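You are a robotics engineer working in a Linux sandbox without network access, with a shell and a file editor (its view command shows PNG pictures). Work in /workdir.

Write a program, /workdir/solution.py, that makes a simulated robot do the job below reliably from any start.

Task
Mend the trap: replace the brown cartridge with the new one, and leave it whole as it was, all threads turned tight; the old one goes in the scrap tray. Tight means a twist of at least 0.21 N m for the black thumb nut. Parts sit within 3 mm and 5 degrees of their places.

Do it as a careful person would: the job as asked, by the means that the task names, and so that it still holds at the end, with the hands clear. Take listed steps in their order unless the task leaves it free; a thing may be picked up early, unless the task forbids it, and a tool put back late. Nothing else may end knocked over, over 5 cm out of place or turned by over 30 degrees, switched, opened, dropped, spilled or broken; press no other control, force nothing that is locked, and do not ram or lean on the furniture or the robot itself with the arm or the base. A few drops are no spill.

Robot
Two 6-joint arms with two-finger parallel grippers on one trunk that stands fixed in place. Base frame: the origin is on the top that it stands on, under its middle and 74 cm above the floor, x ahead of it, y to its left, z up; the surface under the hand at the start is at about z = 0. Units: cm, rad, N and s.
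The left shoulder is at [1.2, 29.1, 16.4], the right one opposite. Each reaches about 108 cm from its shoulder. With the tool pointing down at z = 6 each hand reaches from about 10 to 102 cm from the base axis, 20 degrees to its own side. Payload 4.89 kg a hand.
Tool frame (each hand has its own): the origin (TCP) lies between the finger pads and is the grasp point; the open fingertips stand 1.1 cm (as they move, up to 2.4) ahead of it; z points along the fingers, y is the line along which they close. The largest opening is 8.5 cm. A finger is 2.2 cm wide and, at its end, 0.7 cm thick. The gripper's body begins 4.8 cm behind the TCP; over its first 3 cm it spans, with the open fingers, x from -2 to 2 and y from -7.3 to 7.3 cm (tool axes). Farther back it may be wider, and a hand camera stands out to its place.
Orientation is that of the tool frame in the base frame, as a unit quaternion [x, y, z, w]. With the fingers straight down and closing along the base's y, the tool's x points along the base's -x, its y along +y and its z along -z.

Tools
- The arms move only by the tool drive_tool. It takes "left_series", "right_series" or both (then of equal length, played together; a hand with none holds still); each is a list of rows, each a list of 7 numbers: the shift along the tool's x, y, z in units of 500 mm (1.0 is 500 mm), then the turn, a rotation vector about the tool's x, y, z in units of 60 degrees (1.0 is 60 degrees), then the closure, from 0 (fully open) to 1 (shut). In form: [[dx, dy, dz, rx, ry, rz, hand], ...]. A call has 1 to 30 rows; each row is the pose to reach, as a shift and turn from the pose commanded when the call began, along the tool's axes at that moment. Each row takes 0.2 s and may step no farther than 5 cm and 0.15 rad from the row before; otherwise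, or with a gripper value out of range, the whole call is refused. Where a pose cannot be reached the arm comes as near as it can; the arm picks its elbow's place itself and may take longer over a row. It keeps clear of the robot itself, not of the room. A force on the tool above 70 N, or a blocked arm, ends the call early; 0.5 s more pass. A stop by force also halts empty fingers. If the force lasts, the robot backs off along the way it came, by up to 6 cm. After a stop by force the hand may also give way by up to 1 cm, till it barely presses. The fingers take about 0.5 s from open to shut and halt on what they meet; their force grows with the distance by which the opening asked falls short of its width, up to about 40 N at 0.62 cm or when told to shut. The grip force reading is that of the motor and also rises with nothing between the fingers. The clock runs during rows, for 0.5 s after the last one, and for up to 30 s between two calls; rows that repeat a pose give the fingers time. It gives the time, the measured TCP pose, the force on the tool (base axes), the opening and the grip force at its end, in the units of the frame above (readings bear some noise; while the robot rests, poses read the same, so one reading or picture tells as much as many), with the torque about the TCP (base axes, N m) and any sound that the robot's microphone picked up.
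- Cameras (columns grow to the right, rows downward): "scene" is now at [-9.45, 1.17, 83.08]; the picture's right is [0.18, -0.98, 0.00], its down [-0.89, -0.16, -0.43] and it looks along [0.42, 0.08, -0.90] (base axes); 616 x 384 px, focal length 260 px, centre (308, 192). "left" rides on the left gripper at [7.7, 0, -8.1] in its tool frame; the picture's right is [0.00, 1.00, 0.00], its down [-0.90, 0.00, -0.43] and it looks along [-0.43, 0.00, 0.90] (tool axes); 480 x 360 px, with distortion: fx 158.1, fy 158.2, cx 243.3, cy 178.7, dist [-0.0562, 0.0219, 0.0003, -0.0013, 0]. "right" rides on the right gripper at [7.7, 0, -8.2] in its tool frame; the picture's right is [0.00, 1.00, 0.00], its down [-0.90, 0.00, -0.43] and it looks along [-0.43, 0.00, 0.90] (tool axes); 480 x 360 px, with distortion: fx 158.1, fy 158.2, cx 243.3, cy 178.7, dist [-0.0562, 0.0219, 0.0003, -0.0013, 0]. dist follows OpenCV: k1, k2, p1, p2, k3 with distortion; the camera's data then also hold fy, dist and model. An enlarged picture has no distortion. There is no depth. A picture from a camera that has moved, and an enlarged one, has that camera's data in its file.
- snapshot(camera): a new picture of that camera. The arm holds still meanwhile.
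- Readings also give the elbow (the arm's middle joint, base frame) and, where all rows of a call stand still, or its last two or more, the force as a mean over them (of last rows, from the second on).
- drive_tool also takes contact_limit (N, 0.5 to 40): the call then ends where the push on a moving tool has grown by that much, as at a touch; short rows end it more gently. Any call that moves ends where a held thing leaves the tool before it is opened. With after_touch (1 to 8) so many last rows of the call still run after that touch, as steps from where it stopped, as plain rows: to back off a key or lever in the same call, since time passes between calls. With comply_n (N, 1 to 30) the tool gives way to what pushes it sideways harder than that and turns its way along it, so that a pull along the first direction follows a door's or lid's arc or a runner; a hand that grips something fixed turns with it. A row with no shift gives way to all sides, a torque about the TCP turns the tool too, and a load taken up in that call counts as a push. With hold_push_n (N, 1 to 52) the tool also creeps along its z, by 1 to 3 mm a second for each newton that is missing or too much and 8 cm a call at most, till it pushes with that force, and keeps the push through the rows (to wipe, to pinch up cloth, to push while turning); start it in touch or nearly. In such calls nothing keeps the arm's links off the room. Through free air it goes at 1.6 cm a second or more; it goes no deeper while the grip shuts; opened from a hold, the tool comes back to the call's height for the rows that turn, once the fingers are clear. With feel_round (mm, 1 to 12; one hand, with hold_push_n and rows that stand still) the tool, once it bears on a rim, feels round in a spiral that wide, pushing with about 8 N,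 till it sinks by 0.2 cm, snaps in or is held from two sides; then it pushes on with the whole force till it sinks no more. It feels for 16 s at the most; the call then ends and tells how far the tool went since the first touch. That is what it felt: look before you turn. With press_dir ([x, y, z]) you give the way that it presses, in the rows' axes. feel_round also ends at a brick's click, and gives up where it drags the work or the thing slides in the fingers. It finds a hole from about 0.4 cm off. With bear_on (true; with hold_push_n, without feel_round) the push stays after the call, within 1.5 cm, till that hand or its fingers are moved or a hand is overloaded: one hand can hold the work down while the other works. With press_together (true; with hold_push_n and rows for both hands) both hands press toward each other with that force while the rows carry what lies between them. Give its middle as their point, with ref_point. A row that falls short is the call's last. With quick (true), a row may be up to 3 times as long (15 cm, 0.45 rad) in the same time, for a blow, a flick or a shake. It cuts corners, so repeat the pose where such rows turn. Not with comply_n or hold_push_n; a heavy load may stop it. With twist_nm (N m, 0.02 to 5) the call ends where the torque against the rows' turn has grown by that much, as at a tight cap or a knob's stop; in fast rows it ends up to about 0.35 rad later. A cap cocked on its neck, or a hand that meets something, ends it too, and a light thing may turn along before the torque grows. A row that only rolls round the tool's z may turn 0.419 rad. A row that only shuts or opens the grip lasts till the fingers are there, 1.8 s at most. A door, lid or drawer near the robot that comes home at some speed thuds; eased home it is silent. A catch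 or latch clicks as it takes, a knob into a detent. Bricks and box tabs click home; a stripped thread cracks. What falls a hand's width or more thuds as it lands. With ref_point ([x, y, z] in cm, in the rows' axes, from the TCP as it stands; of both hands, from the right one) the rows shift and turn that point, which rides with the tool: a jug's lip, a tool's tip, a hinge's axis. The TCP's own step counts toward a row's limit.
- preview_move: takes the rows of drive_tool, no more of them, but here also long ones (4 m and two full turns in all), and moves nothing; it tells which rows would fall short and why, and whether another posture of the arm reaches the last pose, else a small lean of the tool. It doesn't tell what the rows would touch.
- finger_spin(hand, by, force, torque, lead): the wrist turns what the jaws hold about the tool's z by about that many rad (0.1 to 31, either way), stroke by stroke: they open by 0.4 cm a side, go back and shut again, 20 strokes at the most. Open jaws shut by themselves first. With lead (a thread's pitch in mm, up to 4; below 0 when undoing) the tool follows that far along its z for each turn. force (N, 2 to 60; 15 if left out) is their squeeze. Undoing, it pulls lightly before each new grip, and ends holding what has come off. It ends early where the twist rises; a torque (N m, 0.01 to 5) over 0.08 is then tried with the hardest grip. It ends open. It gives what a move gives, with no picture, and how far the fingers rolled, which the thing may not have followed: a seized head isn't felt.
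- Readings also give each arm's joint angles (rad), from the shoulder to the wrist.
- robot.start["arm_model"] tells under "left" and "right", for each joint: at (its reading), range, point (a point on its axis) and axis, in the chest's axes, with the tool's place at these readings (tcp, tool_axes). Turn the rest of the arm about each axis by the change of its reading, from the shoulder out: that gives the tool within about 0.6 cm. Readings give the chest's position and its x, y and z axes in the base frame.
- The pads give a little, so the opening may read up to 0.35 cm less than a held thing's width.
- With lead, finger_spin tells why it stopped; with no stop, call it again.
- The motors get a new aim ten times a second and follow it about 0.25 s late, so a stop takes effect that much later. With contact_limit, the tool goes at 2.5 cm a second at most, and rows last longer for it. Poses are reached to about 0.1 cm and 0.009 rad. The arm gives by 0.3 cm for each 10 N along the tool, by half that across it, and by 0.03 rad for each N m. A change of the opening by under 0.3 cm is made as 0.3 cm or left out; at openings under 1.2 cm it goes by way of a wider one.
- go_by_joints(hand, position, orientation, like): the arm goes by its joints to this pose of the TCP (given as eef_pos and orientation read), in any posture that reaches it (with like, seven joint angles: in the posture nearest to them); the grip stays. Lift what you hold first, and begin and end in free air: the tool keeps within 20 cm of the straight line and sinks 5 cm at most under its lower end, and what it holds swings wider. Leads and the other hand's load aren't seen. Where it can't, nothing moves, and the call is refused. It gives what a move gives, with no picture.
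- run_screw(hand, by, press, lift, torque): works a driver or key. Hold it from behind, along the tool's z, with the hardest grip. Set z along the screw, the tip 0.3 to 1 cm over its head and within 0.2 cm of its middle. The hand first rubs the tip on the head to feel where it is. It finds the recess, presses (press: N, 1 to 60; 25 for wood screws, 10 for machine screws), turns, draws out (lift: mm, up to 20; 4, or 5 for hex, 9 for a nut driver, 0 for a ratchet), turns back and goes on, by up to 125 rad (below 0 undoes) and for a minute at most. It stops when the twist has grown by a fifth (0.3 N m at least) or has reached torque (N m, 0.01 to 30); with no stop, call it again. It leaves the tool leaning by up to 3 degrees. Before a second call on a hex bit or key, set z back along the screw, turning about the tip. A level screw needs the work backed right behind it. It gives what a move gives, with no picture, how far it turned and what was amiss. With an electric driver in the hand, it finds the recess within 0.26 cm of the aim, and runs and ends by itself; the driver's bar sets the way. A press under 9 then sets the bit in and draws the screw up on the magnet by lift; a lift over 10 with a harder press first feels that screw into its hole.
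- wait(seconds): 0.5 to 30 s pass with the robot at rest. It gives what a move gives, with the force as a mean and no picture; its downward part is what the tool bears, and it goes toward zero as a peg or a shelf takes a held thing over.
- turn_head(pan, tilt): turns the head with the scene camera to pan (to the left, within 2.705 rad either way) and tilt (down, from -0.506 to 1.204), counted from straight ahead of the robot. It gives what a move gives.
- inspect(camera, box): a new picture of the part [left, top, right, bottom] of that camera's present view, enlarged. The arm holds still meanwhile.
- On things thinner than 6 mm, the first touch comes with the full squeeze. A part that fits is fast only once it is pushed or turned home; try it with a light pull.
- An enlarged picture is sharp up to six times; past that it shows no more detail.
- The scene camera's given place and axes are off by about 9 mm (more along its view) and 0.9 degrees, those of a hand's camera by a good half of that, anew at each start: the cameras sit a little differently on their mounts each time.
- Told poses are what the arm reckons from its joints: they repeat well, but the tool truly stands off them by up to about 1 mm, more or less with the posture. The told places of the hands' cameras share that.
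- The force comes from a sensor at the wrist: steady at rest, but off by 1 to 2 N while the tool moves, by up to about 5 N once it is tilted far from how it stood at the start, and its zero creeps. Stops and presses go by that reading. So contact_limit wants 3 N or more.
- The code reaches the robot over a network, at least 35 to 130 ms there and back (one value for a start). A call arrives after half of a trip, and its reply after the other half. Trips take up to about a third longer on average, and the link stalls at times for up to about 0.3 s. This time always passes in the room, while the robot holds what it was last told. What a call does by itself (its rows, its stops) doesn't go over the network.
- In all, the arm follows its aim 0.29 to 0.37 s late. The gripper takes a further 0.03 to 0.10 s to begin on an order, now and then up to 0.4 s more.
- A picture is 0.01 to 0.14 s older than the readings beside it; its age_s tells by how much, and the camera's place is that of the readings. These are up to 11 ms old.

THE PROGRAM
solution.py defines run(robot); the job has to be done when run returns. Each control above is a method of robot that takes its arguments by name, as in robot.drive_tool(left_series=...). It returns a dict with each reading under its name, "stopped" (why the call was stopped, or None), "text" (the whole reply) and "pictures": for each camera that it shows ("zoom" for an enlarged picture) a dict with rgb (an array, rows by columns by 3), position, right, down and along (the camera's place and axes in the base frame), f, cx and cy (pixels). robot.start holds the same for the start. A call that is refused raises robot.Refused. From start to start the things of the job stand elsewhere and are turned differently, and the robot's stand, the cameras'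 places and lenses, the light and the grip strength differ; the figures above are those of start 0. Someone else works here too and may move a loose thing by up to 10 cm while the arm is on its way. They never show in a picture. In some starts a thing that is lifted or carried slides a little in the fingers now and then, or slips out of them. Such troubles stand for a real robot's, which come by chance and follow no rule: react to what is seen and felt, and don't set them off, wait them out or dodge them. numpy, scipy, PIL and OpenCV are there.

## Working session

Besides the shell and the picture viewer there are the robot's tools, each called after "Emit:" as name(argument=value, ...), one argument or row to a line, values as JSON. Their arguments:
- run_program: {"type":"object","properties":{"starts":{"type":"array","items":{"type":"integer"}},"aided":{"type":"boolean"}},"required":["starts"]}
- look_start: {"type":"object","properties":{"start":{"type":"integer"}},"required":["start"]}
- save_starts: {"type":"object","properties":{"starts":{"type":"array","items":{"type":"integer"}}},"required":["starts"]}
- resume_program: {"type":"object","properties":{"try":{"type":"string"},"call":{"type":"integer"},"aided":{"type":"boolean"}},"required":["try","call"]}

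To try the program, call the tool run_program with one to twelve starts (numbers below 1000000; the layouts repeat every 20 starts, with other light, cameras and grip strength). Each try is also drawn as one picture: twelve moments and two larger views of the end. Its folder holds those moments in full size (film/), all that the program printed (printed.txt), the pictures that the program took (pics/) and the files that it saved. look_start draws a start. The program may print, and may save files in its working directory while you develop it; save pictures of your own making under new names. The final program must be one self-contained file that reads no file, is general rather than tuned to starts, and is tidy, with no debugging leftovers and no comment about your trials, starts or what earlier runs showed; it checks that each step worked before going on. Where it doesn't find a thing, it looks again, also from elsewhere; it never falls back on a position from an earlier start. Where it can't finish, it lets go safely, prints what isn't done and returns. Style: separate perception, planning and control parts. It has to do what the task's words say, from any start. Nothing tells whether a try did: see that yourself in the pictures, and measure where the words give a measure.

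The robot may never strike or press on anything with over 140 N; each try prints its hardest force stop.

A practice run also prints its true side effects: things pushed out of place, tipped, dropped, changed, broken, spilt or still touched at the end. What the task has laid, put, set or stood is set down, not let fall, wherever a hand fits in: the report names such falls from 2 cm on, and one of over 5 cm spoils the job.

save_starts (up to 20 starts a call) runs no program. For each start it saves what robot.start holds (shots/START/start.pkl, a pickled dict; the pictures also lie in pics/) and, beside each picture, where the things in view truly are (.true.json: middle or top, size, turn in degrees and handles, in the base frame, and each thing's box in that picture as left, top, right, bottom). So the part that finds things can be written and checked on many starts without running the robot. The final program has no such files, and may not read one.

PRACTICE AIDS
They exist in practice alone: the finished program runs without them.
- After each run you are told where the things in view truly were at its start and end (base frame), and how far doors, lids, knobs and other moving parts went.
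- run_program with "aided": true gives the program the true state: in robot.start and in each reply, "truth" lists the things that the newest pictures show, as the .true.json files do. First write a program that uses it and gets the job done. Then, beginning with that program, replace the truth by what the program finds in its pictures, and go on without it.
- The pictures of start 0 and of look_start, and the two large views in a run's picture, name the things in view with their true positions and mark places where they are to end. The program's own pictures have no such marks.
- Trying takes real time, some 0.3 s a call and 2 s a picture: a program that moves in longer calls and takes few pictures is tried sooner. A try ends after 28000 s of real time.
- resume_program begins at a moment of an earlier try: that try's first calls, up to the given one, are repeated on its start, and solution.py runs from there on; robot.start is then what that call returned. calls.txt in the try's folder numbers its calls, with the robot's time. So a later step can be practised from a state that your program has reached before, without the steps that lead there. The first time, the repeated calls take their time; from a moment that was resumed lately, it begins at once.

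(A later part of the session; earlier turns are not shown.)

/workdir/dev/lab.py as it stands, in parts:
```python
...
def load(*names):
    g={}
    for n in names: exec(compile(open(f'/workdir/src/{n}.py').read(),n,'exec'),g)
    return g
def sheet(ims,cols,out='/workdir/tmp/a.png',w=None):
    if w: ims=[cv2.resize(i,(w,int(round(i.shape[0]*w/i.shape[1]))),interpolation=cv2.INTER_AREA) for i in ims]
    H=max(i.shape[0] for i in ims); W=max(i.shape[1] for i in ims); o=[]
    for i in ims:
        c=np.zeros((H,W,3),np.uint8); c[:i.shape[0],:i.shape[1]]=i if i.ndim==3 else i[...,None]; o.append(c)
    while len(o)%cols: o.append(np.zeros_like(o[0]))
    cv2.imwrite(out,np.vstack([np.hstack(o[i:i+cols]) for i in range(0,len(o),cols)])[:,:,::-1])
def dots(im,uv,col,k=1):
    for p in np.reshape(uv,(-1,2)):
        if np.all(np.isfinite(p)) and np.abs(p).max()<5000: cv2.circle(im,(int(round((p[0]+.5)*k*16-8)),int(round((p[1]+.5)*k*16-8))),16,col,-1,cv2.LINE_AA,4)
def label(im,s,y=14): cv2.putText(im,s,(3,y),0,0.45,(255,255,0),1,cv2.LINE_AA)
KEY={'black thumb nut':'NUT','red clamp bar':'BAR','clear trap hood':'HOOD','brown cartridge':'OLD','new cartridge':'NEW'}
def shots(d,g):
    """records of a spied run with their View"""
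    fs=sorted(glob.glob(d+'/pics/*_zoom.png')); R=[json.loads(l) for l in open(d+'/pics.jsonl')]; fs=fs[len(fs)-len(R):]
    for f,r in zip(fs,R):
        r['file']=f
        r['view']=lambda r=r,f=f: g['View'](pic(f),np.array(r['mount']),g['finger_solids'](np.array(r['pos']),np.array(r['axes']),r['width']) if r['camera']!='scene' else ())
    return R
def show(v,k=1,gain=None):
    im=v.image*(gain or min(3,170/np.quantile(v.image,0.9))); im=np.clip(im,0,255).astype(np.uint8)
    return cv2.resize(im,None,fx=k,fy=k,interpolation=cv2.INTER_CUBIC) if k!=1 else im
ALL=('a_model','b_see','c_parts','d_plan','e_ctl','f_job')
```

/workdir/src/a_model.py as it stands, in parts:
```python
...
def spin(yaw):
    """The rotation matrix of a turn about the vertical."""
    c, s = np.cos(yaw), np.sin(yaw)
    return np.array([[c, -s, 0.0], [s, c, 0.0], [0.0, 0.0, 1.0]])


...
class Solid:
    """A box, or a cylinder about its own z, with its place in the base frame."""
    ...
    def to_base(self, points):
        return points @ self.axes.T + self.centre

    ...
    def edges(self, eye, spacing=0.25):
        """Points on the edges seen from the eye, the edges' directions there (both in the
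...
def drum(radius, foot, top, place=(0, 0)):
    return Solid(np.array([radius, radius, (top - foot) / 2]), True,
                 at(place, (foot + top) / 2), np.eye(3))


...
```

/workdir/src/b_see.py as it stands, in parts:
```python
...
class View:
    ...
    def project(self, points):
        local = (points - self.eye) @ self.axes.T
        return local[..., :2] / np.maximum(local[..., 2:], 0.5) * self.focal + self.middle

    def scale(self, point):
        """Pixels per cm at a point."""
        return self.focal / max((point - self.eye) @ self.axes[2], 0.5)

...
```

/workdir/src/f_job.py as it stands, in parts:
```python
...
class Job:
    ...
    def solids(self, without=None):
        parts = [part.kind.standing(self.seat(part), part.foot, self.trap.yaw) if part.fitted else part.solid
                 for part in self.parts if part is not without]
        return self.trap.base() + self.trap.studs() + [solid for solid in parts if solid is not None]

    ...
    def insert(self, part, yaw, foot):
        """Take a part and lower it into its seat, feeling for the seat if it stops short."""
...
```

View /workdir/tmp/a.png

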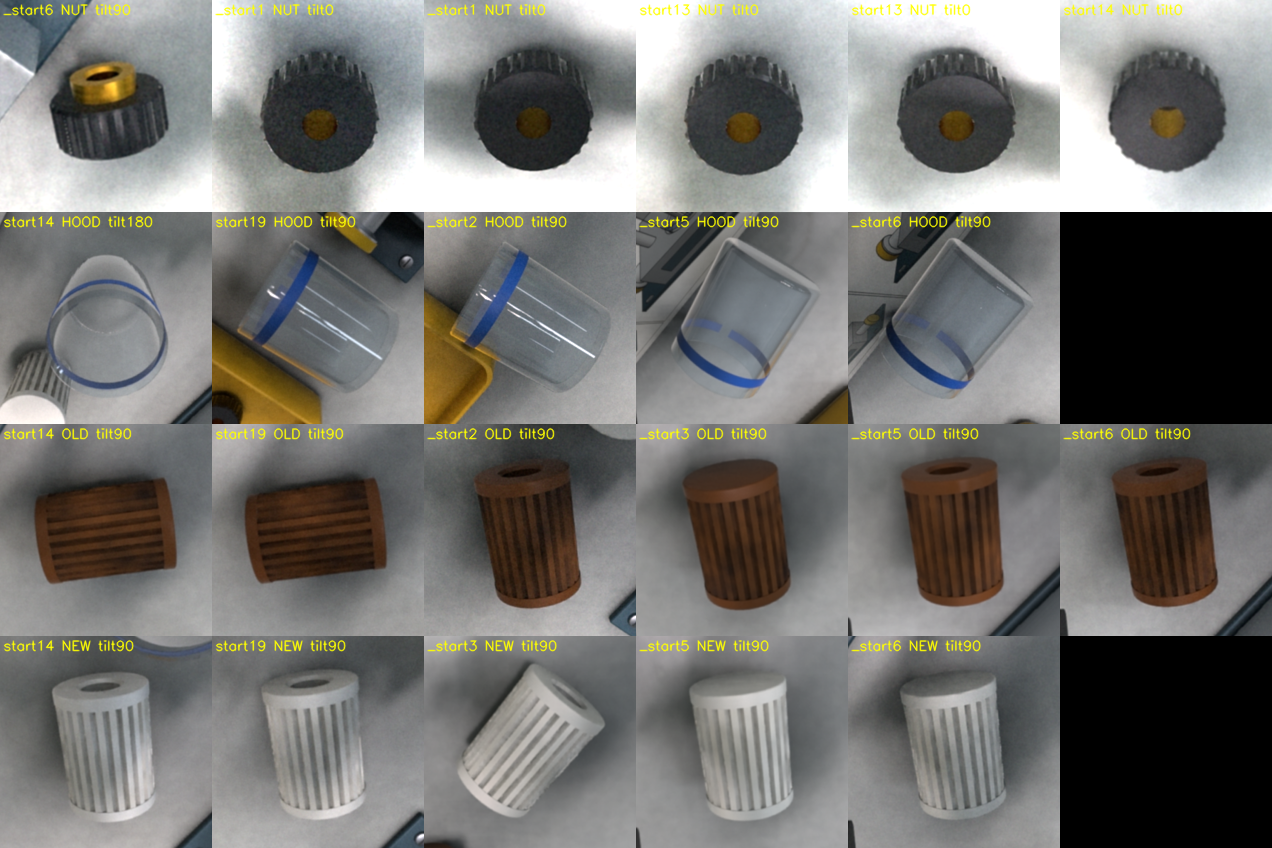

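```bash
cd /workdir && sed -n '20,40p' dev/e10.py | cut -c1-200; cut -c1-170 runs/011_start0/log.txt | sed 's/the torque grew by the amount asked//; s/stopped in row/row/; s/(right hand): //' | head -70
```

```text
    a.move(Z(A,18),0)
    at(A,2.0)
    for tw in (0.2,0.25,0.3): turn(-1.2,tw)
    at(B,2.0)
    for tw in (0.2,0.25,0.3): turn(-1.2,tw)
    at(A,2.0)
    for tw in (0.2,0.3,0.4): turn(-1.2,tw)
    at(B,2.0)
    for tw in (0.2,0.3,0.4): turn(-1.2,tw)
    at(A,2.0)
    turn(-2.0,None,0.15)
    at(B,2.0)
    r=a.note(robot.finger_spin(hand='right',by=2.0,force=60,torque=0.35,lead=1.25)); a.sync(); L('spin')
    print([l for l in r['text'].split('\n') if not l.startswith(('left','right','chest','head'))],file=log)
    at(A,0.0)
    for tw in (0.1,0.15,0.2,0.25,0.3): turn(0.3,tw,0.02)
    a.jaws(4.4); a.move(Z(a.cp,18))
open 11.6 yaw 0.00 rvz 0.000 [0.01 0.   0.03] 4.44 0.0 [-0.2  0.3  0.6] [-0.05 -0.04  0.02] None []
TRUTH [('red clamp', [28.5, -5.0, 10.9], -90.0, 0), ('black thu', [28.5, -0.6, 12.4], -90.0, 0), ('black thu', [28.5, -9.4, 12.4], -90.0, 0), ('knurled u', [23.5, -29.7, 
grip 13.3 yaw 0.00 rvz 0.000 [ 0.   -0.01  0.05] 3.0 39.9 [0.05 0.07 1.2 ] [-0.01  0.01 -0.01] None []
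loosen 14.8 yaw 0.05 rvz -0.002 [ 0.   -0.01  0.05] 3.0 40.0 [ 0.46 -0.12  0.65] [ 0.05  0.11 -0.08] None []
loosen 16.4 yaw 0.10 rvz -0.004 [ 0.   -0.01  0.05] 3.0 39.7 [-0.23  0.24  0.61] [-0.06 -0.05 -0.03] None []
loosen 17.9 yaw 0.15 rvz -0.006 [ 0.   -0.01  0.05] 3.0 39.6 [0.05 0.71 0.19] [-0.08  0.02 -0.03] None []
loosen 19.3 yaw 0.20 rvz -0.002 [ 0.   -0.01  0.05] 3.0 40.1 [ 0.26 -0.29  0.53] [ 0.05  0.05 -0.03] None []
loosen 20.8 yaw 0.25 rvz -0.003 [ 0.   -0.01  0.05] 3.0 39.7 [ 0.07 -0.04  0.75] [ 0.01  0.02 -0.02] None []
loosen 22.3 yaw 0.30 rvz -0.001 [ 0.   -0.01  0.06] 3.0 40.2 [0.17 0.03 0.38] [-0.03  0.06 -0.02] None []
loosen 23.8 yaw 0.35 rvz -0.000 [ 0.   -0.01  0.06] 3.0 39.7 [0.05 0.11 0.72] [-0.01  0.05  0.01] None []
loosen 25.3 yaw 0.40 rvz -0.006 [ 0.   -0.01  0.06] 3.0 40.0 [-0.02 -0.04  0.39] [-0.01 -0.03 -0.01] None []
loosen 26.8 yaw 0.45 rvz -0.000 [ 0.   -0.01  0.06] 3.0 40.4 [ 0.59 -0.11  0.47] [-0.02  0.07  0.01] None []
loosen 28.3 yaw 0.50 rvz -0.007 [ 0.   -0.01  0.06] 3.0 39.7 [0.   0.31 0.73] [-0.03 -0.03 -0.01] None []
loosen 29.8 yaw 0.55 rvz -0.003 [ 0.   -0.01  0.06] 3.0 39.7 [-0.01 -0.34  0.26] [ 0.06 -0.01  0.  ] None []
loosen 31.3 yaw 0.60 rvz -0.005 [ 0.   -0.01  0.06] 3.0 39.7 [ 0.05 -0.22  0.48] [ 0.    0.05 -0.02] None []
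loosen 33.0 yaw 0.80 rvz -0.003 [ 0.   -0.02  0.06] 3.0 40.2 [ 0.2  -0.82  3.62] [ 0.02  0.11 -0.01] None []
loosen 34.7 yaw 1.00 rvz -0.003 [ 0.   -0.02  0.07] 3.0 39.7 [-0.3  -0.43  3.18] [-0.06  0.    0.  ] None []
loosen 36.7 yaw 1.40 rvz -0.006 [ 0.   -0.02  0.08] 3.0 40.0 [-0.33 -0.52  3.34] [-0.05  0.05 -0.03] None []
TRUTH [('red clamp', [28.5, -5.0, 10.9], -90.0, 0), ('black thu', [28.5, -0.6, 12.4], -90.0, 0), ('black thu', [28.5, -9.4, 12.4], -10.0, 0), ('knurled u', [23.5, -29.7, 
tighten 38.5 yaw 1.20 rvz 0.004 [ 0.   -0.02  0.07] 3.0 39.8 [-0.44 -0.25  2.97] [-0.06  0.03  0.04] None []
tighten 40.0 yaw 1.10 rvz 0.006 [ 0.   -0.02  0.07] 3.0 40.0 [-0.88 -0.91  3.35] [0.02 0.01 0.04] None []
tighten 41.5 yaw 1.00 rvz 0.003 [ 0.   -0.02  0.07] 3.0 39.6 [-0.38 -0.81  3.01] [-0.01  0.1   0.05] None []
tighten 43.0 yaw 0.90 rvz 0.002 [ 0.   -0.02  0.07] 3.0 39.6 [-0.83 -0.64  2.89] [-0.02  0.    0.04] None []
tighten 44.5 yaw 0.80 rvz 0.001 [ 0.   -0.02  0.06] 3.0 39.8 [-0.76 -0.04  2.92] [-0.12 -0.03  0.05] None []
tighten 46.0 yaw 0.70 rvz 0.002 [ 0.   -0.01  0.06] 3.0 39.5 [-0.19 -0.93  2.87] [0.03 0.08 0.04] None []
tighten 47.5 yaw 0.60 rvz 0.001 [ 0.   -0.01  0.06] 3.0 39.9 [ 0.08 -0.77  2.84] [0.04 0.12 0.04] None []
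tighten 49.0 yaw 0.50 rvz -0.001 [ 0.   -0.01  0.06] 3.0 39.7 [0.81 0.22 0.6 ] [-0.03  0.1   0.03] None []
tighten 50.5 yaw 0.40 rvz -0.003 [ 0.   -0.01  0.06] 3.0 39.5 [0.86 0.45 0.51] [-0.07  0.11  0.01] None []
tighten 52.0 yaw 0.30 rvz 0.001 [ 0.   -0.01  0.05] 3.0 39.7 [0.65 0.09 0.9 ] [-0.07  0.09  0.04] None []
tighten 53.5 yaw 0.20 rvz 0.000 [ 0.   -0.01  0.05] 3.0 39.5 [ 0.54 -0.23  0.19] [0.   0.08 0.05] None []
tighten 55.0 yaw 0.10 rvz 0.000 [ 0.   -0.01  0.05] 3.0 40.1 [0.17 0.09 0.96] [-0.04 -0.1   0.07] None []
tighten 56.5 yaw -0.00 rvz 0.000 [ 0.   -0.01  0.05] 3.0 40.0 [0.85 0.09 0.36] [-0.02  0.14  0.07] None []
tighten 58.0 yaw -0.10 rvz -0.000 [ 0.01 -0.01  0.05] 3.0 39.7 [0.38 1.   0.99] [-0.32  0.06  0.09] None []
tighten 59.5 yaw -0.20 rvz 0.004 [ 0.01 -0.01  0.04] 3.0 40.1 [0.23 0.05 0.95] [-0.02 -0.01  0.1 ] None []
tighten 61.0 yaw -0.30 rvz 0.005 [ 0.   -0.01  0.04] 3.0 39.6 [0.66 0.64 0.49] [-0.01  0.16  0.06] None []
tighten 62.5 yaw -0.40 rvz 0.003 [ 0.01 -0.01  0.04] 3.0 39.8 [0.07 0.23 0.69] [ 0.14 -0.02  0.1 ] None []
tighten 64.0 yaw -0.50 rvz 0.007 [ 0.01 -0.01  0.04] 3.0 40.0 [ 0.45 -0.22  0.59] [-0.19  0.03  0.21] None []
tighten 65.5 yaw -0.60 rvz 0.001 [ 0.   -0.01  0.04] 3.0 39.8 [ 0.19 -0.19  0.71] [ 0.15 -0.05  0.26] None []
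tighten 67.0 yaw -0.70 rvz -0.000 [0.   0.   0.03] 2.96 39.4 [ 0.63 -0.11  0.41] [-0.03  0.01  0.12] None []
tighten 68.5 yaw -0.80 rvz 0.003 [-0.01  0.    0.03] 2.92 39.7 [0.07 0.32 0.57] [0.07 0.02 0.19] None []
tighten 70.0 yaw -0.90 rvz 0.007 [-0.01  0.01  0.03] 2.88 40.3 [ 0.83 -0.4   1.81] [-0.01  0.22  0.3 ] None []
tighten 71.5 yaw -1.00 rvz 0.007 [-0.02  0.02  0.03] 2.92 40.3 [ 0.63 -0.11  2.34] [-0.07  0.07  0.18] None []
tighten 73.0 yaw -1.10 rvz 0.009 [-0.02  0.02  0.02] 2.92 39.7 [ 0.58 -0.82  3.81] [ 0.04 -0.07  0.32] None []
tighten 74.5 yaw -1.20 rvz 0.016 [-0.02  0.04  0.  ] 2.92 40.3 [ 0.47 -0.03  3.2 ] [-0.09  0.4   0.36] None []
tighten 76.0 yaw -1.30 rvz 0.010 [-0.02  0.06 -0.04] 2.96 39.1 [-0.55  3.11  2.66] [0.14 0.05 0.31] None []
tighten 77.5 yaw -1.40 rvz 0.008 [-0.01  0.02 -0.11] 2.96 39.8 [ 0.97  3.32 -0.83] [-0.03 -0.02  0.37] None []
tighten 79.0 yaw -1.50 rvz 0.001 [-0.01  0.07 -0.15] 3.0 39.5 [ 0.51  2.09 -0.22] [-0.03  0.16  0.04] None []
tighten 80.5 yaw -1.60 rvz -0.005 [-0.01  0.04 -0.17] 2.96 39.5 [-0.4   1.23 -2.3 ] [-0.01  0.02 -0.04] None []
tighten 82.0 yaw -1.70 rvz -0.002 [ 0.    0.05 -0.13] 2.92 39.6 [ 1.58  1.41 -1.63] [ 0.12 -0.18  0.01] None []
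tighten 83.5 yaw -1.80 rvz 0.005 [ 0.01  0.07 -0.13] 2.92 39.9 [ 1.25  1.02 -0.89] [ 0.15 -0.33  0.34] None []
tighten 85.1 yaw -1.90 rvz 0.005 [ 0.01  0.04 -0.13] 2.96 39.5 [ 0.53  2.19 -1.08] [-0.04  0.02  0.24] None []
TRUTH [('red clamp', [28.5, -5.0, 10.9], -90.0, 0), ('black thu', [28.5, -0.6, 12.4], -83.0, 0), ('black thu', [28.5, -9.4, 12.4], -147.0, 0), ('knurled u', [23.5, -29.7,
open 86.7 yaw -1.90 rvz -0.005 [ 0.01  0.03 -0.05] 4.4 0.0 [ 0.11 -0.26 -0.13] [0.06 0.01 0.  ] None []
TRUTH [('red clamp', [28.5, -5.0, 10.9], -90.0, 0), ('black thu', [28.5, -0.6, 12.4], -82.0, 0), ('black thu', [28.5, -9.4, 12.4], -147.0, 0), ('knurled u', [23.5, -29.7,
open 96.3 yaw 1.50 rvz -0.001 [-0.03 -0.01 -0.01] 4.4 0.0 [0.  0.3 0.6] [-0.06 -0.02  0.  ] None []
grip 97.8 yaw 1.50 rvz -0.001 [ 0.   -0.02  0.  ] 2.88 39.5 [ 0.52 -0.39  0.65] [0.06 0.27 0.  ] None []
tightenB 99.2 yaw 1.45 rvz -0.001 [-0.01 -0.01 -0.03] 2.88 40.6 [0.25 0.14 0.52] [-0.06  0.08  0.02] None []
tightenB 100.8 yaw 1.40 rvz -0.001 [ 0.   -0.02 -0.05] 2.88 39.9 [ 0.78 -0.6   2.43] [-0.03  0.11  0.15] None []
tightenB 102.4 yaw 1.35 rvz 0.005 [ 0.01 -0.01 -0.07] 2.88 40.0 [1.42 0.25 0.88] [-0.04  0.4   0.09] None []
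tightenB 103.9 yaw 1.30 rvz 0.004 [ 0.01 -0.01 -0.08] 2.88 40.1 [ 0.49 -0.14  0.09] [0.   0.08 0.11] None []
tightenB 105.4 yaw 1.25 rvz 0.001 [ 0.01 -0.02 -0.09] 2.88 40.1 [ 1.1  -0.5  -0.26] [-0.2  -0.25  0.16] None []
tightenB 106.9 yaw 1.20 rvz 0.004 [ 0.   -0.02 -0.1 ] 2.92 40.0 [ 0.81 -0.11 -0.66] [0.05 0.04 0.19] None []
tightenB 108.6 yaw 1.15 rvz 0.003 [ 0.   -0.03 -0.1 ] 2.92 39.3 [ 0.93 -0.43 -1.1 ] [ 0.13 -0.06  0.22] None []
tightenB 110.2 yaw 1.10 rvz 0.006 [-0.01 -0.04 -0.1 ] 2.92 40.3 [ 0.68 -0.32 -0.97] [ 0.09 -0.04  0.24] None []
tightenB 112.6 yaw 1.05 rvz 0.002 [-0.02 -0.04 -0.1 ] 2.92 39.6 [ 0.12 -0.23 -0.69] [0.11 0.11 0.18] None []
tightenB 114.1 yaw 1.00 rvz 0.008 [-0.01 -0.04 -0.1 ] 2.92 39.5 [-2.75 -1.27 -1.43] [0.14 0.09 0.28] None []
tightenB 115.6 yaw 0.95 rvz 0.010 [-0.01 -0.04 -0.1 ] 2.92 40.2 [-3.29 -1.37 -0.9 ] [0.23 0.32 0.21] None []
tightenB 117.1 yaw 0.90 rvz 0.011 [-0.01 -0.03 -0.1 ] 2.92 39.9 [-3.21 -1.74 -0.22] [-0.02 -0.06  0.56] None []
TRUTH [('red clamp', [28.5, -5.0, 10.9], -90.0, 0), ('black thu', [28.5, -0.6, 12.4], -109.0, 0), ('black thu', [28.5, -9.4, 12.4], -146.0, 0), ('knurled u', [23.5, -29.7
open 120.4 yaw 0.90 rvz 0.002 [-0.03 -0.04 -0.21] 4.4 0.0 [ 0.49 -0.17 -0.39] [0.1  0.04 0.01] None []
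```

```bash
cd /workdir && cat > tmp/flats.py <<'E'
import sys; sys.path.insert(0,'dev')
from lab import *
X=[]
for d in glob.glob('runs/01[57]_start*'):
    for l in open(d+'/pics.jsonl'):
        r=json.loads(l)
        if r['camera']=='right' and 2.7<r['width']<3.1:
            A=np.array(r['axes']); yaw=np.degrees(np.arctan2(A[1,1],A[0,1]))
            for t in r['truth']:
                if KEY.get(t['name'])=='NUT' and np.hypot(*(np.array(t['centre'])-r['pos'])[:2])<0.5 and t['centre'][2]<12.7 and t['centre'][2]>12: X.append((yaw-t['yaw'],r['width']))
X=np.array(X); print(len(X))
for n in (6,8,10,12,14,16,20,24): print(n, round(abs(np.mean(np.exp(1j*np.radians(X[:,0])*n))),2), round(abs(np.mean((X[:,1]-X[:,1].mean())*np.exp(1j*np.radians(X[:,0])*n))),4))
print(np.histogram(X[:,0]%30,10,(0,30))[0], [round(X[(X[:,0]%30)//3==k,1].mean(),2) for k in range(10)])
E
python3 tmp/flats.py 2>/dev/null
cat > tmp/dims.py <<'E'
import sys; sys.path.insert(0,'dev')
from lab import *
g=load(*ALL); globals().update(g); ims=[]
def crop(d,k,tilt,solids,S,idx=-1,zmax=15):
    L=[(r,t) for r in shots('runs/'+d,g) if r['camera']=='right' for t in r['truth'] if KEY.get(t['name'])==k and t['tilt']==tilt and t['centre'][2]<4 and r['pos'][2]<zmax and np.hypot(*(np.array(t['centre'])-r['pos'])[:2])<1.5 and r['width']>0]
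    r,t=L[idx]; v=r['view'](); c=np.array(t['centre']); p=v.project(c); s=v.scale(c)*S; N=420
    M=np.array([[2*s/N,0,p[0]-s],[0,2*s/N,p[1]-s]]); im=cv2.warpAffine(show(v,gain=260/np.quantile(v.image,0.9)),M,(N,N),flags=cv2.WARP_INVERSE_MAP|cv2.INTER_CUBIC)
    for so in solids(c,t):
        dots(im,(v.project(so.to_base(so.edges(v.eye,0.2)[0]))-p+s)*N/(2*s),(255,0,255))
    label(im,f"{d} {k} {t['yaw']} {t['centre']}"); ims.append(im)
def lie(r,a,b,c,yaw): 
    ax=spin(np.radians(yaw))@Rotation.from_rotvec([0,np.pi/2,0]).as_matrix(); return Solid(np.array([r,r,(b-a)/2]),True,c+ax[:,2]*(a+b)/2,ax)
crop('017_start1','NUT',0,lambda c,t:[drum(1.47,0.55,1.8,c)],2.6)
crop('017_start0','NUT',180,lambda c,t:[drum(1.47,0,1.25,c),drum(0.8,1.25,1.8,c)],2.6,0,30)
crop('017_start6','NUT',90,lambda c,t:[lie(1.47,-0.35,0.9,c,45),lie(0.8,-0.9,-0.35,c,45)],2.6)
crop('017_start14','HOOD',180,lambda c,t:[drum(2.9,0,7,c),drum(2.9,5.6,6.1,c)],6)
crop('017_start1','HOOD',0,lambda c,t:[drum(2.9,0,7,c),drum(2.9,0.9,1.4,c)],6)
crop('017_start6','NEW',90,lambda c,t:[lie(2,-2.75,2.75,c,t['yaw'])],4.5)
sheet(ims,3)
E
python3 tmp/dims.py
```

```text
268
6 0.11 0.0044
8 0.09 0.0043
10 0.03 0.0039
12 0.35 0.0283
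14 0.06 0.0041
16 0.1 0.0041
20 0.05 0.0045
24 0.36 0.0102
[20 16 14 19 70 62 19 10 20 18] [np.float64(3.0), np.float64(2.97), np.float64(2.96), np.float64(2.92), np.float64(2.9), np.float64(2.9), np.float64(2.93), np.float64(2.96), np.float64(2.97), np.float64(3.0)]Traceback (most recent call last):
  File "/workdir/tmp/dims.py", line 14, in <module>
    crop('017_start0','NUT',180,lambda c,t:[drum(1.47,0,1.25,c),drum(0.8,1.25,1.8,c)],2.6,0,30)
    ~~~~^^^^^^^^^^^^^^^^^^^^^^^^^^^^^^^^^^^^^^^^^^^^^^^^^^^^^^^^^^^^^^^^^^^^^^^^^^^^^^^^^^^^^^^
  File "/workdir/tmp/dims.py", line 6, in crop
    r,t=L[idx]; v=r['view'](); c=np.array(t['centre']); p=v.project(c); s=v.scale(c)*S; N=420
        ~^^^^^
IndexError: list index out of range
```

View /workdir/tmp/a.png

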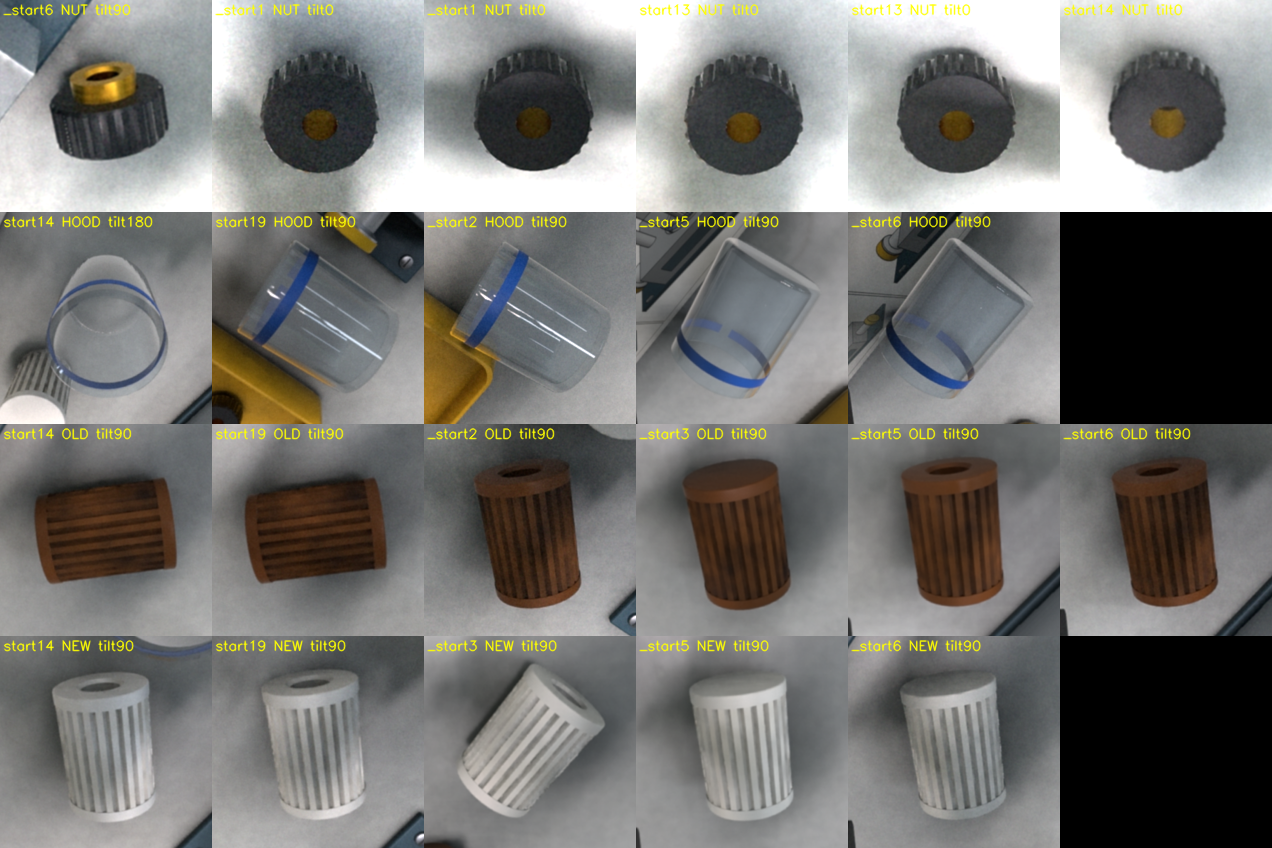

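```bash
cd /workdir && ls -la . src dev tmp | head -120 && wc -l src/*.py dev/*.py && cat src/a_model.py
```

```text
.:
total 120
drwxr-xr-x 10 agent agent  4096 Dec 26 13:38 .
drwxr-xr-x 22 root  root   4096 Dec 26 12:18 ..
drwxr-xr-x  2 agent agent  4096 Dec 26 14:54 __pycache__
drwxr-xr-x  2 agent agent  4096 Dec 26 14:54 dev
drwxr-xr-x  2 agent agent  4096 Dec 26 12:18 pics
drwxr-xr-x 54 agent agent  4096 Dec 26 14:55 runs
drwxr-xr-x 22 agent agent  4096 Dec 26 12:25 shots
-rw-r--r--  1 agent agent 78514 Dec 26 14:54 solution.py
drwxr-xr-x  2 agent agent  4096 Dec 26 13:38 src
drwxr-xr-x  3 agent agent  4096 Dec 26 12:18 start0
drwxr-xr-x  3 agent agent  4096 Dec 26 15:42 tmp

dev:
total 88
drwxr-xr-x  2 agent agent 4096 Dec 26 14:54 .
drwxr-xr-x 10 agent agent 4096 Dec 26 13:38 ..
-rw-r--r--  1 agent agent 3560 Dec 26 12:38 base.py
-rwxr-xr-x  1 agent agent  441 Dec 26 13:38 build.sh
-rw-r--r--  1 agent agent  886 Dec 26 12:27 e1.py
-rw-r--r--  1 agent agent 1893 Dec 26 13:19 e10.py
-rw-r--r--  1 agent agent 1116 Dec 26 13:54 e11.py
-rw-r--r--  1 agent agent 1499 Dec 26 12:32 e2.py
-rw-r--r--  1 agent agent  864 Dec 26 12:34 e3.py
-rw-r--r--  1 agent agent 1111 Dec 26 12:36 e4.py
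-rw-r--r--  1 agent agent 1493 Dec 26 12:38 e5.py
-rw-r--r--  1 agent agent 1788 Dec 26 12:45 e6.py
-rw-r--r--  1 agent agent 2121 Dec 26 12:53 e7.py
-rw-r--r--  1 agent agent 2058 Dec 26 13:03 e8.py
-rw-r--r--  1 agent agent 1606 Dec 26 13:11 e9.py
-rw-r--r--  1 agent agent  819 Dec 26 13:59 extra.py
-rw-r--r--  1 agent agent 1977 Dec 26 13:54 lab.py
-rw-r--r--  1 agent agent 1252 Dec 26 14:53 measure.py
-rw-r--r--  1 agent agent 4920 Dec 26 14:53 spy.py
-rw-r--r--  1 agent agent  164 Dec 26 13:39 sub.py
-rw-r--r--  1 agent agent 2053 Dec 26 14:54 topple.py

src:
total 92
drwxr-xr-x  2 agent agent  4096 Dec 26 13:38 .
drwxr-xr-x 10 agent agent  4096 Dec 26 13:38 ..
-rw-r--r--  1 agent agent  7004 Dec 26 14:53 a_model.py
-rw-r--r--  1 agent agent 12330 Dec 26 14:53 b_see.py
-rw-r--r--  1 agent agent  9102 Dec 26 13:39 c_parts.py
-rw-r--r--  1 agent agent  6523 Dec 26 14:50 d_plan.py
-rw-r--r--  1 agent agent  9918 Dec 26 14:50 e_ctl.py
-rw-r--r--  1 agent agent 25398 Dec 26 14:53 f_job.py

tmp:
total 12972
drwxr-xr-x  3 agent agent    4096 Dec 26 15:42 .
drwxr-xr-x 10 agent agent    4096 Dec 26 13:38 ..
-rw-r--r--  1 agent agent 1369796 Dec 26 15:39 a.png
-rw-r--r--  1 agent agent 4382558 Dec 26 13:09 b.png
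-rw-r--r--  1 agent agent    1494 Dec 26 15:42 dims.py
-rw-r--r--  1 agent agent     824 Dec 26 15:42 flats.py
-rw-r--r--  1 agent agent     724 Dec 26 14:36 hoodv.py
-rw-r--r--  1 agent agent     998 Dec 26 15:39 lyv.py
-rw-r--r--  1 agent agent     707 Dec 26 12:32 mont.py
-rw-r--r--  1 agent agent    1088 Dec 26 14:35 moves.py
-rw-r--r--  1 agent agent    1510 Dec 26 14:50 planv.py
-rw-r--r--  1 agent agent    1013 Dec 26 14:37 roomv.py
-rw-r--r--  1 agent agent    1128 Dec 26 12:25 sheet.py
-rw-r--r--  1 agent agent 3689906 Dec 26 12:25 sheet_scene0.png
-rw-r--r--  1 agent agent 3684777 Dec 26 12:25 sheet_scene1.png
-rw-r--r--  1 agent agent   67907 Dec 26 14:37 sol_015.py
drwxr-xr-x  2 agent agent    4096 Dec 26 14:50 src_015
-rw-r--r--  1 agent agent     885 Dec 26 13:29 t1.py
-rw-r--r--  1 agent agent    4851 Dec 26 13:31 t2.py
-rw-r--r--  1 agent agent    1250 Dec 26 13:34 t3.py
-rw-r--r--  1 agent agent    1019 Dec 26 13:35 t4.py
-rw-r--r--  1 agent agent    1543 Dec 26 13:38 t5.py
-rw-r--r--  1 agent agent     466 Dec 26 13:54 t6.py
-rw-r--r--  1 agent agent     908 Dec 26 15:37 tq.py
   180 src/a_model.py
   252 src/b_see.py
   173 src/c_parts.py
   131 src/d_plan.py
   212 src/e_ctl.py
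   551 src/f_job.py
    64 dev/base.py
    21 dev/e1.py
    36 dev/e10.py
    18 dev/e11.py
    30 dev/e2.py
    16 dev/e3.py
    17 dev/e4.py
    32 dev/e5.py
    25 dev/e6.py
    35 dev/e7.py
    36 dev/e8.py
    30 dev/e9.py
    19 dev/extra.py
    32 dev/lab.py
    25 dev/measure.py
    69 dev/spy.py
     3 dev/sub.py
    27 dev/topple.py
  2034 total
"""Mend the trap: swap the brown cartridge for the new one and screw the trap tight again.

The program has five parts: the shapes of the things, perception, planning, control and the job.
Lengths are in cm, angles in rad, forces in N and twists in N m.
"""
from dataclasses import dataclass
from itertools import islice

import cv2
import numpy as np
from scipy import ndimage
from scipy.optimize import least_squares
from scipy.spatial.transform import Rotation

# ======================================================================================
# Shapes
# ======================================================================================

UP = np.array([0.0, 0.0, 1.0])


def spin(yaw):
    """The rotation matrix of a turn about the vertical."""
    c, s = np.cos(yaw), np.sin(yaw)
    return np.array([[c, -s, 0.0], [s, c, 0.0], [0.0, 0.0, 1.0]])


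def at(point, z):
    """The point moved up or down to the height z."""
    return np.array([point[0], point[1], z], float)


def apart(a, b):
    """The level distance between two points."""
    return float(np.hypot(a[0] - b[0], a[1] - b[1]))


def wrap(angle, period=2 * np.pi):
    return (angle + period / 2) % period - period / 2


@dataclass
class Solid:
    """A box, or a cylinder about its own z, with its place in the base frame."""
    half: np.ndarray
    round: bool
    centre: np.ndarray
    axes: np.ndarray

    @property
    def upright(self):
        return self.axes[2, 2] > 0.9

    def moved(self, shift=(0, 0, 0), yaw=0.0):
        return Solid(self.half, self.round, self.centre + shift, spin(yaw) @ self.axes)

    def to_base(self, points):
        return points @ self.axes.T + self.centre

    def corners(self):
        """Points whose convex hull is the solid."""
        if self.round:
            a = np.linspace(0, 2 * np.pi, 24, endpoint=False)
            flat = np.c_[np.cos(a), np.sin(a)]
        else:
            flat = np.array([[1, 1], [1, -1], [-1, -1], [-1, 1]])
        ends = [np.c_[flat, np.full(len(flat), z)] for z in (-1, 1)]
        return self.to_base(np.vstack(ends) * self.half)

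    def edges(self, eye, spacing=0.25):
        """Points on the edges seen from the eye, the edges' directions there (both in the
        solid's own axes), and which of the points lie on its outline."""
        eye = (eye - self.centre) @ self.axes
        runs = self._round_edges(eye, spacing) if self.round else self._box_edges(eye, spacing)
        return (np.vstack([p for p, _, _ in runs]),
                np.vstack([np.broadcast_to(d, p.shape) for p, d, _ in runs]),
                np.concatenate([np.broadcast_to(o, len(p)) for p, _, o in runs]))

    def _round_edges(self, eye, spacing):
        radius, height = self.half[0], self.half[2]
        a = np.linspace(0, 2 * np.pi, int(2 * np.pi * radius / spacing), endpoint=False)
        out, along = np.c_[np.cos(a), np.sin(a), 0 * a], np.c_[-np.sin(a), np.cos(a), 0 * a]
        side_seen = out @ eye > radius
        runs = []
        for end in (-1, 1):
            end_seen = end * eye[2] > height
            seen = side_seen | end_seen
            runs.append((radius * out[seen] + end * height * UP, along[seen],
                         (side_seen != end_seen)[seen]))
        distance = np.hypot(eye[0], eye[1])
        if distance > radius:
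            steps = np.arange(spacing - height, height - spacing / 2, spacing)
            for side in (-1, 1):
                a = np.arctan2(eye[1], eye[0]) + side * np.arccos(radius / distance)
                runs.append((radius * spin(a)[:, 0] + np.outer(steps, UP), UP, True))
        return runs

    def _box_edges(self, eye, spacing):
        runs, unit = [], np.eye(3)
        for k in range(3):
            i, j = (k + 1) % 3, (k + 2) % 3
            count = max(1, int(2 * self.half[k] / spacing) - 1)
            steps = np.linspace(-self.half[k], self.half[k], count + 2)[1:-1]
            for si, sj in ((1, 1), (1, -1), (-1, 1), (-1, -1)):
                first, second = si * eye[i] > self.half[i], sj * eye[j] > self.half[j]
                if first or second:
                    middle = si * self.half[i] * unit[i] + sj * self.half[j] * unit[j]
                    runs.append((middle + np.outer(steps, unit[k]), unit[k], first != second))
        return runs


def box(half_x, half_y, foot, top, place=(0, 0), yaw=0.0):
    return Solid(np.array([half_x, half_y, (top - foot) / 2]), False,
                 at(place, (foot + top) / 2), spin(yaw))


def drum(radius, foot, top, place=(0, 0)):
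    return Solid(np.array([radius, radius, (top - foot) / 2]), True,
                 at(place, (foot + top) / 2), np.eye(3))


@dataclass(frozen=True)
class Kind:
    """A kind of loose part: its size, where it sits on the trap and how it is gripped."""
    name: str
    half: tuple      # half sizes, standing upright
    round: bool
    seat: float      # height of its foot on the trap
    hang: float      # how far its foot hangs under the grasp point
    opening: float   # the jaws' opening before the grip

    @property
    def height(self):
        return 2 * self.half[2]

    @property
    def width(self):
        return 2 * self.half[1]

    def standing(self, place, foot=0.0, yaw=0.0):
        return Solid(np.array(self.half), self.round, at(place, foot + self.half[2]), spin(yaw))


NUT = Kind("thumb nut", (1.45, 1.45, 0.9), True, 11.5, 2.55, 4.4)
BAR = Kind("clamp bar", (5.8, 1.2, 0.6), False, 10.3, 2.55, 4.4)
HOOD = Kind("hood", (2.9, 2.9, 3.5), True, 3.3, 6.0, 7.6)
OLD = Kind("brown cartridge", (2.0, 2.0, 2.75), True, 3.3, 5.0, 6.0)
NEW = Kind("new cartridge", (2.0, 2.0, 2.75), True, 3.3, 5.0, 6.0)

STUD_OFFSET, STUD_TOP = 4.4, 12.8
THREAD_PITCH, THREAD_START = 0.125, 12.2    # a nut's foot is this high where the thread begins
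TRAP_TOP = NUT.seat + NUT.height
HOOD_BAND = 1.15                            # height of the blue band above the hood's foot
TRAY_HALF, TRAY_FLOOR, TRAY_RIM = (8.5, 6.5), 0.4, 4.0


@dataclass
class Trap:
    """The trap's middle on the bench, and the direction of the line through its studs."""
    place: np.ndarray
    yaw: float

    def stud(self, side):
        return self.place + side * STUD_OFFSET * spin(self.yaw)[:, 0]

    def base(self):
        """Plate, ports and body."""
        return [box(8.6, 5.05, 0.0, 0.3, self.place, self.yaw),
                box(8.9, 1.7, 0.3, 3.9, self.place, self.yaw),
                box(5.62, 4.46, 0.3, 3.9, self.place, self.yaw)]

    def studs(self):
        return [drum(0.4, 3.9, STUD_TOP, self.stud(side)) for side in (-1, 1)]

    def whole(self):
        """The solids of the whole trap from the bottom up; the fourth encloses the hood."""
        return self.base() + [drum(3.3, 3.9, BAR.seat, self.place).moved(yaw=self.yaw),
                              BAR.standing(self.place, BAR.seat, self.yaw),
                              NUT.standing(self.stud(-1), NUT.seat, self.yaw),
                              NUT.standing(self.stud(1), NUT.seat, self.yaw)]
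```

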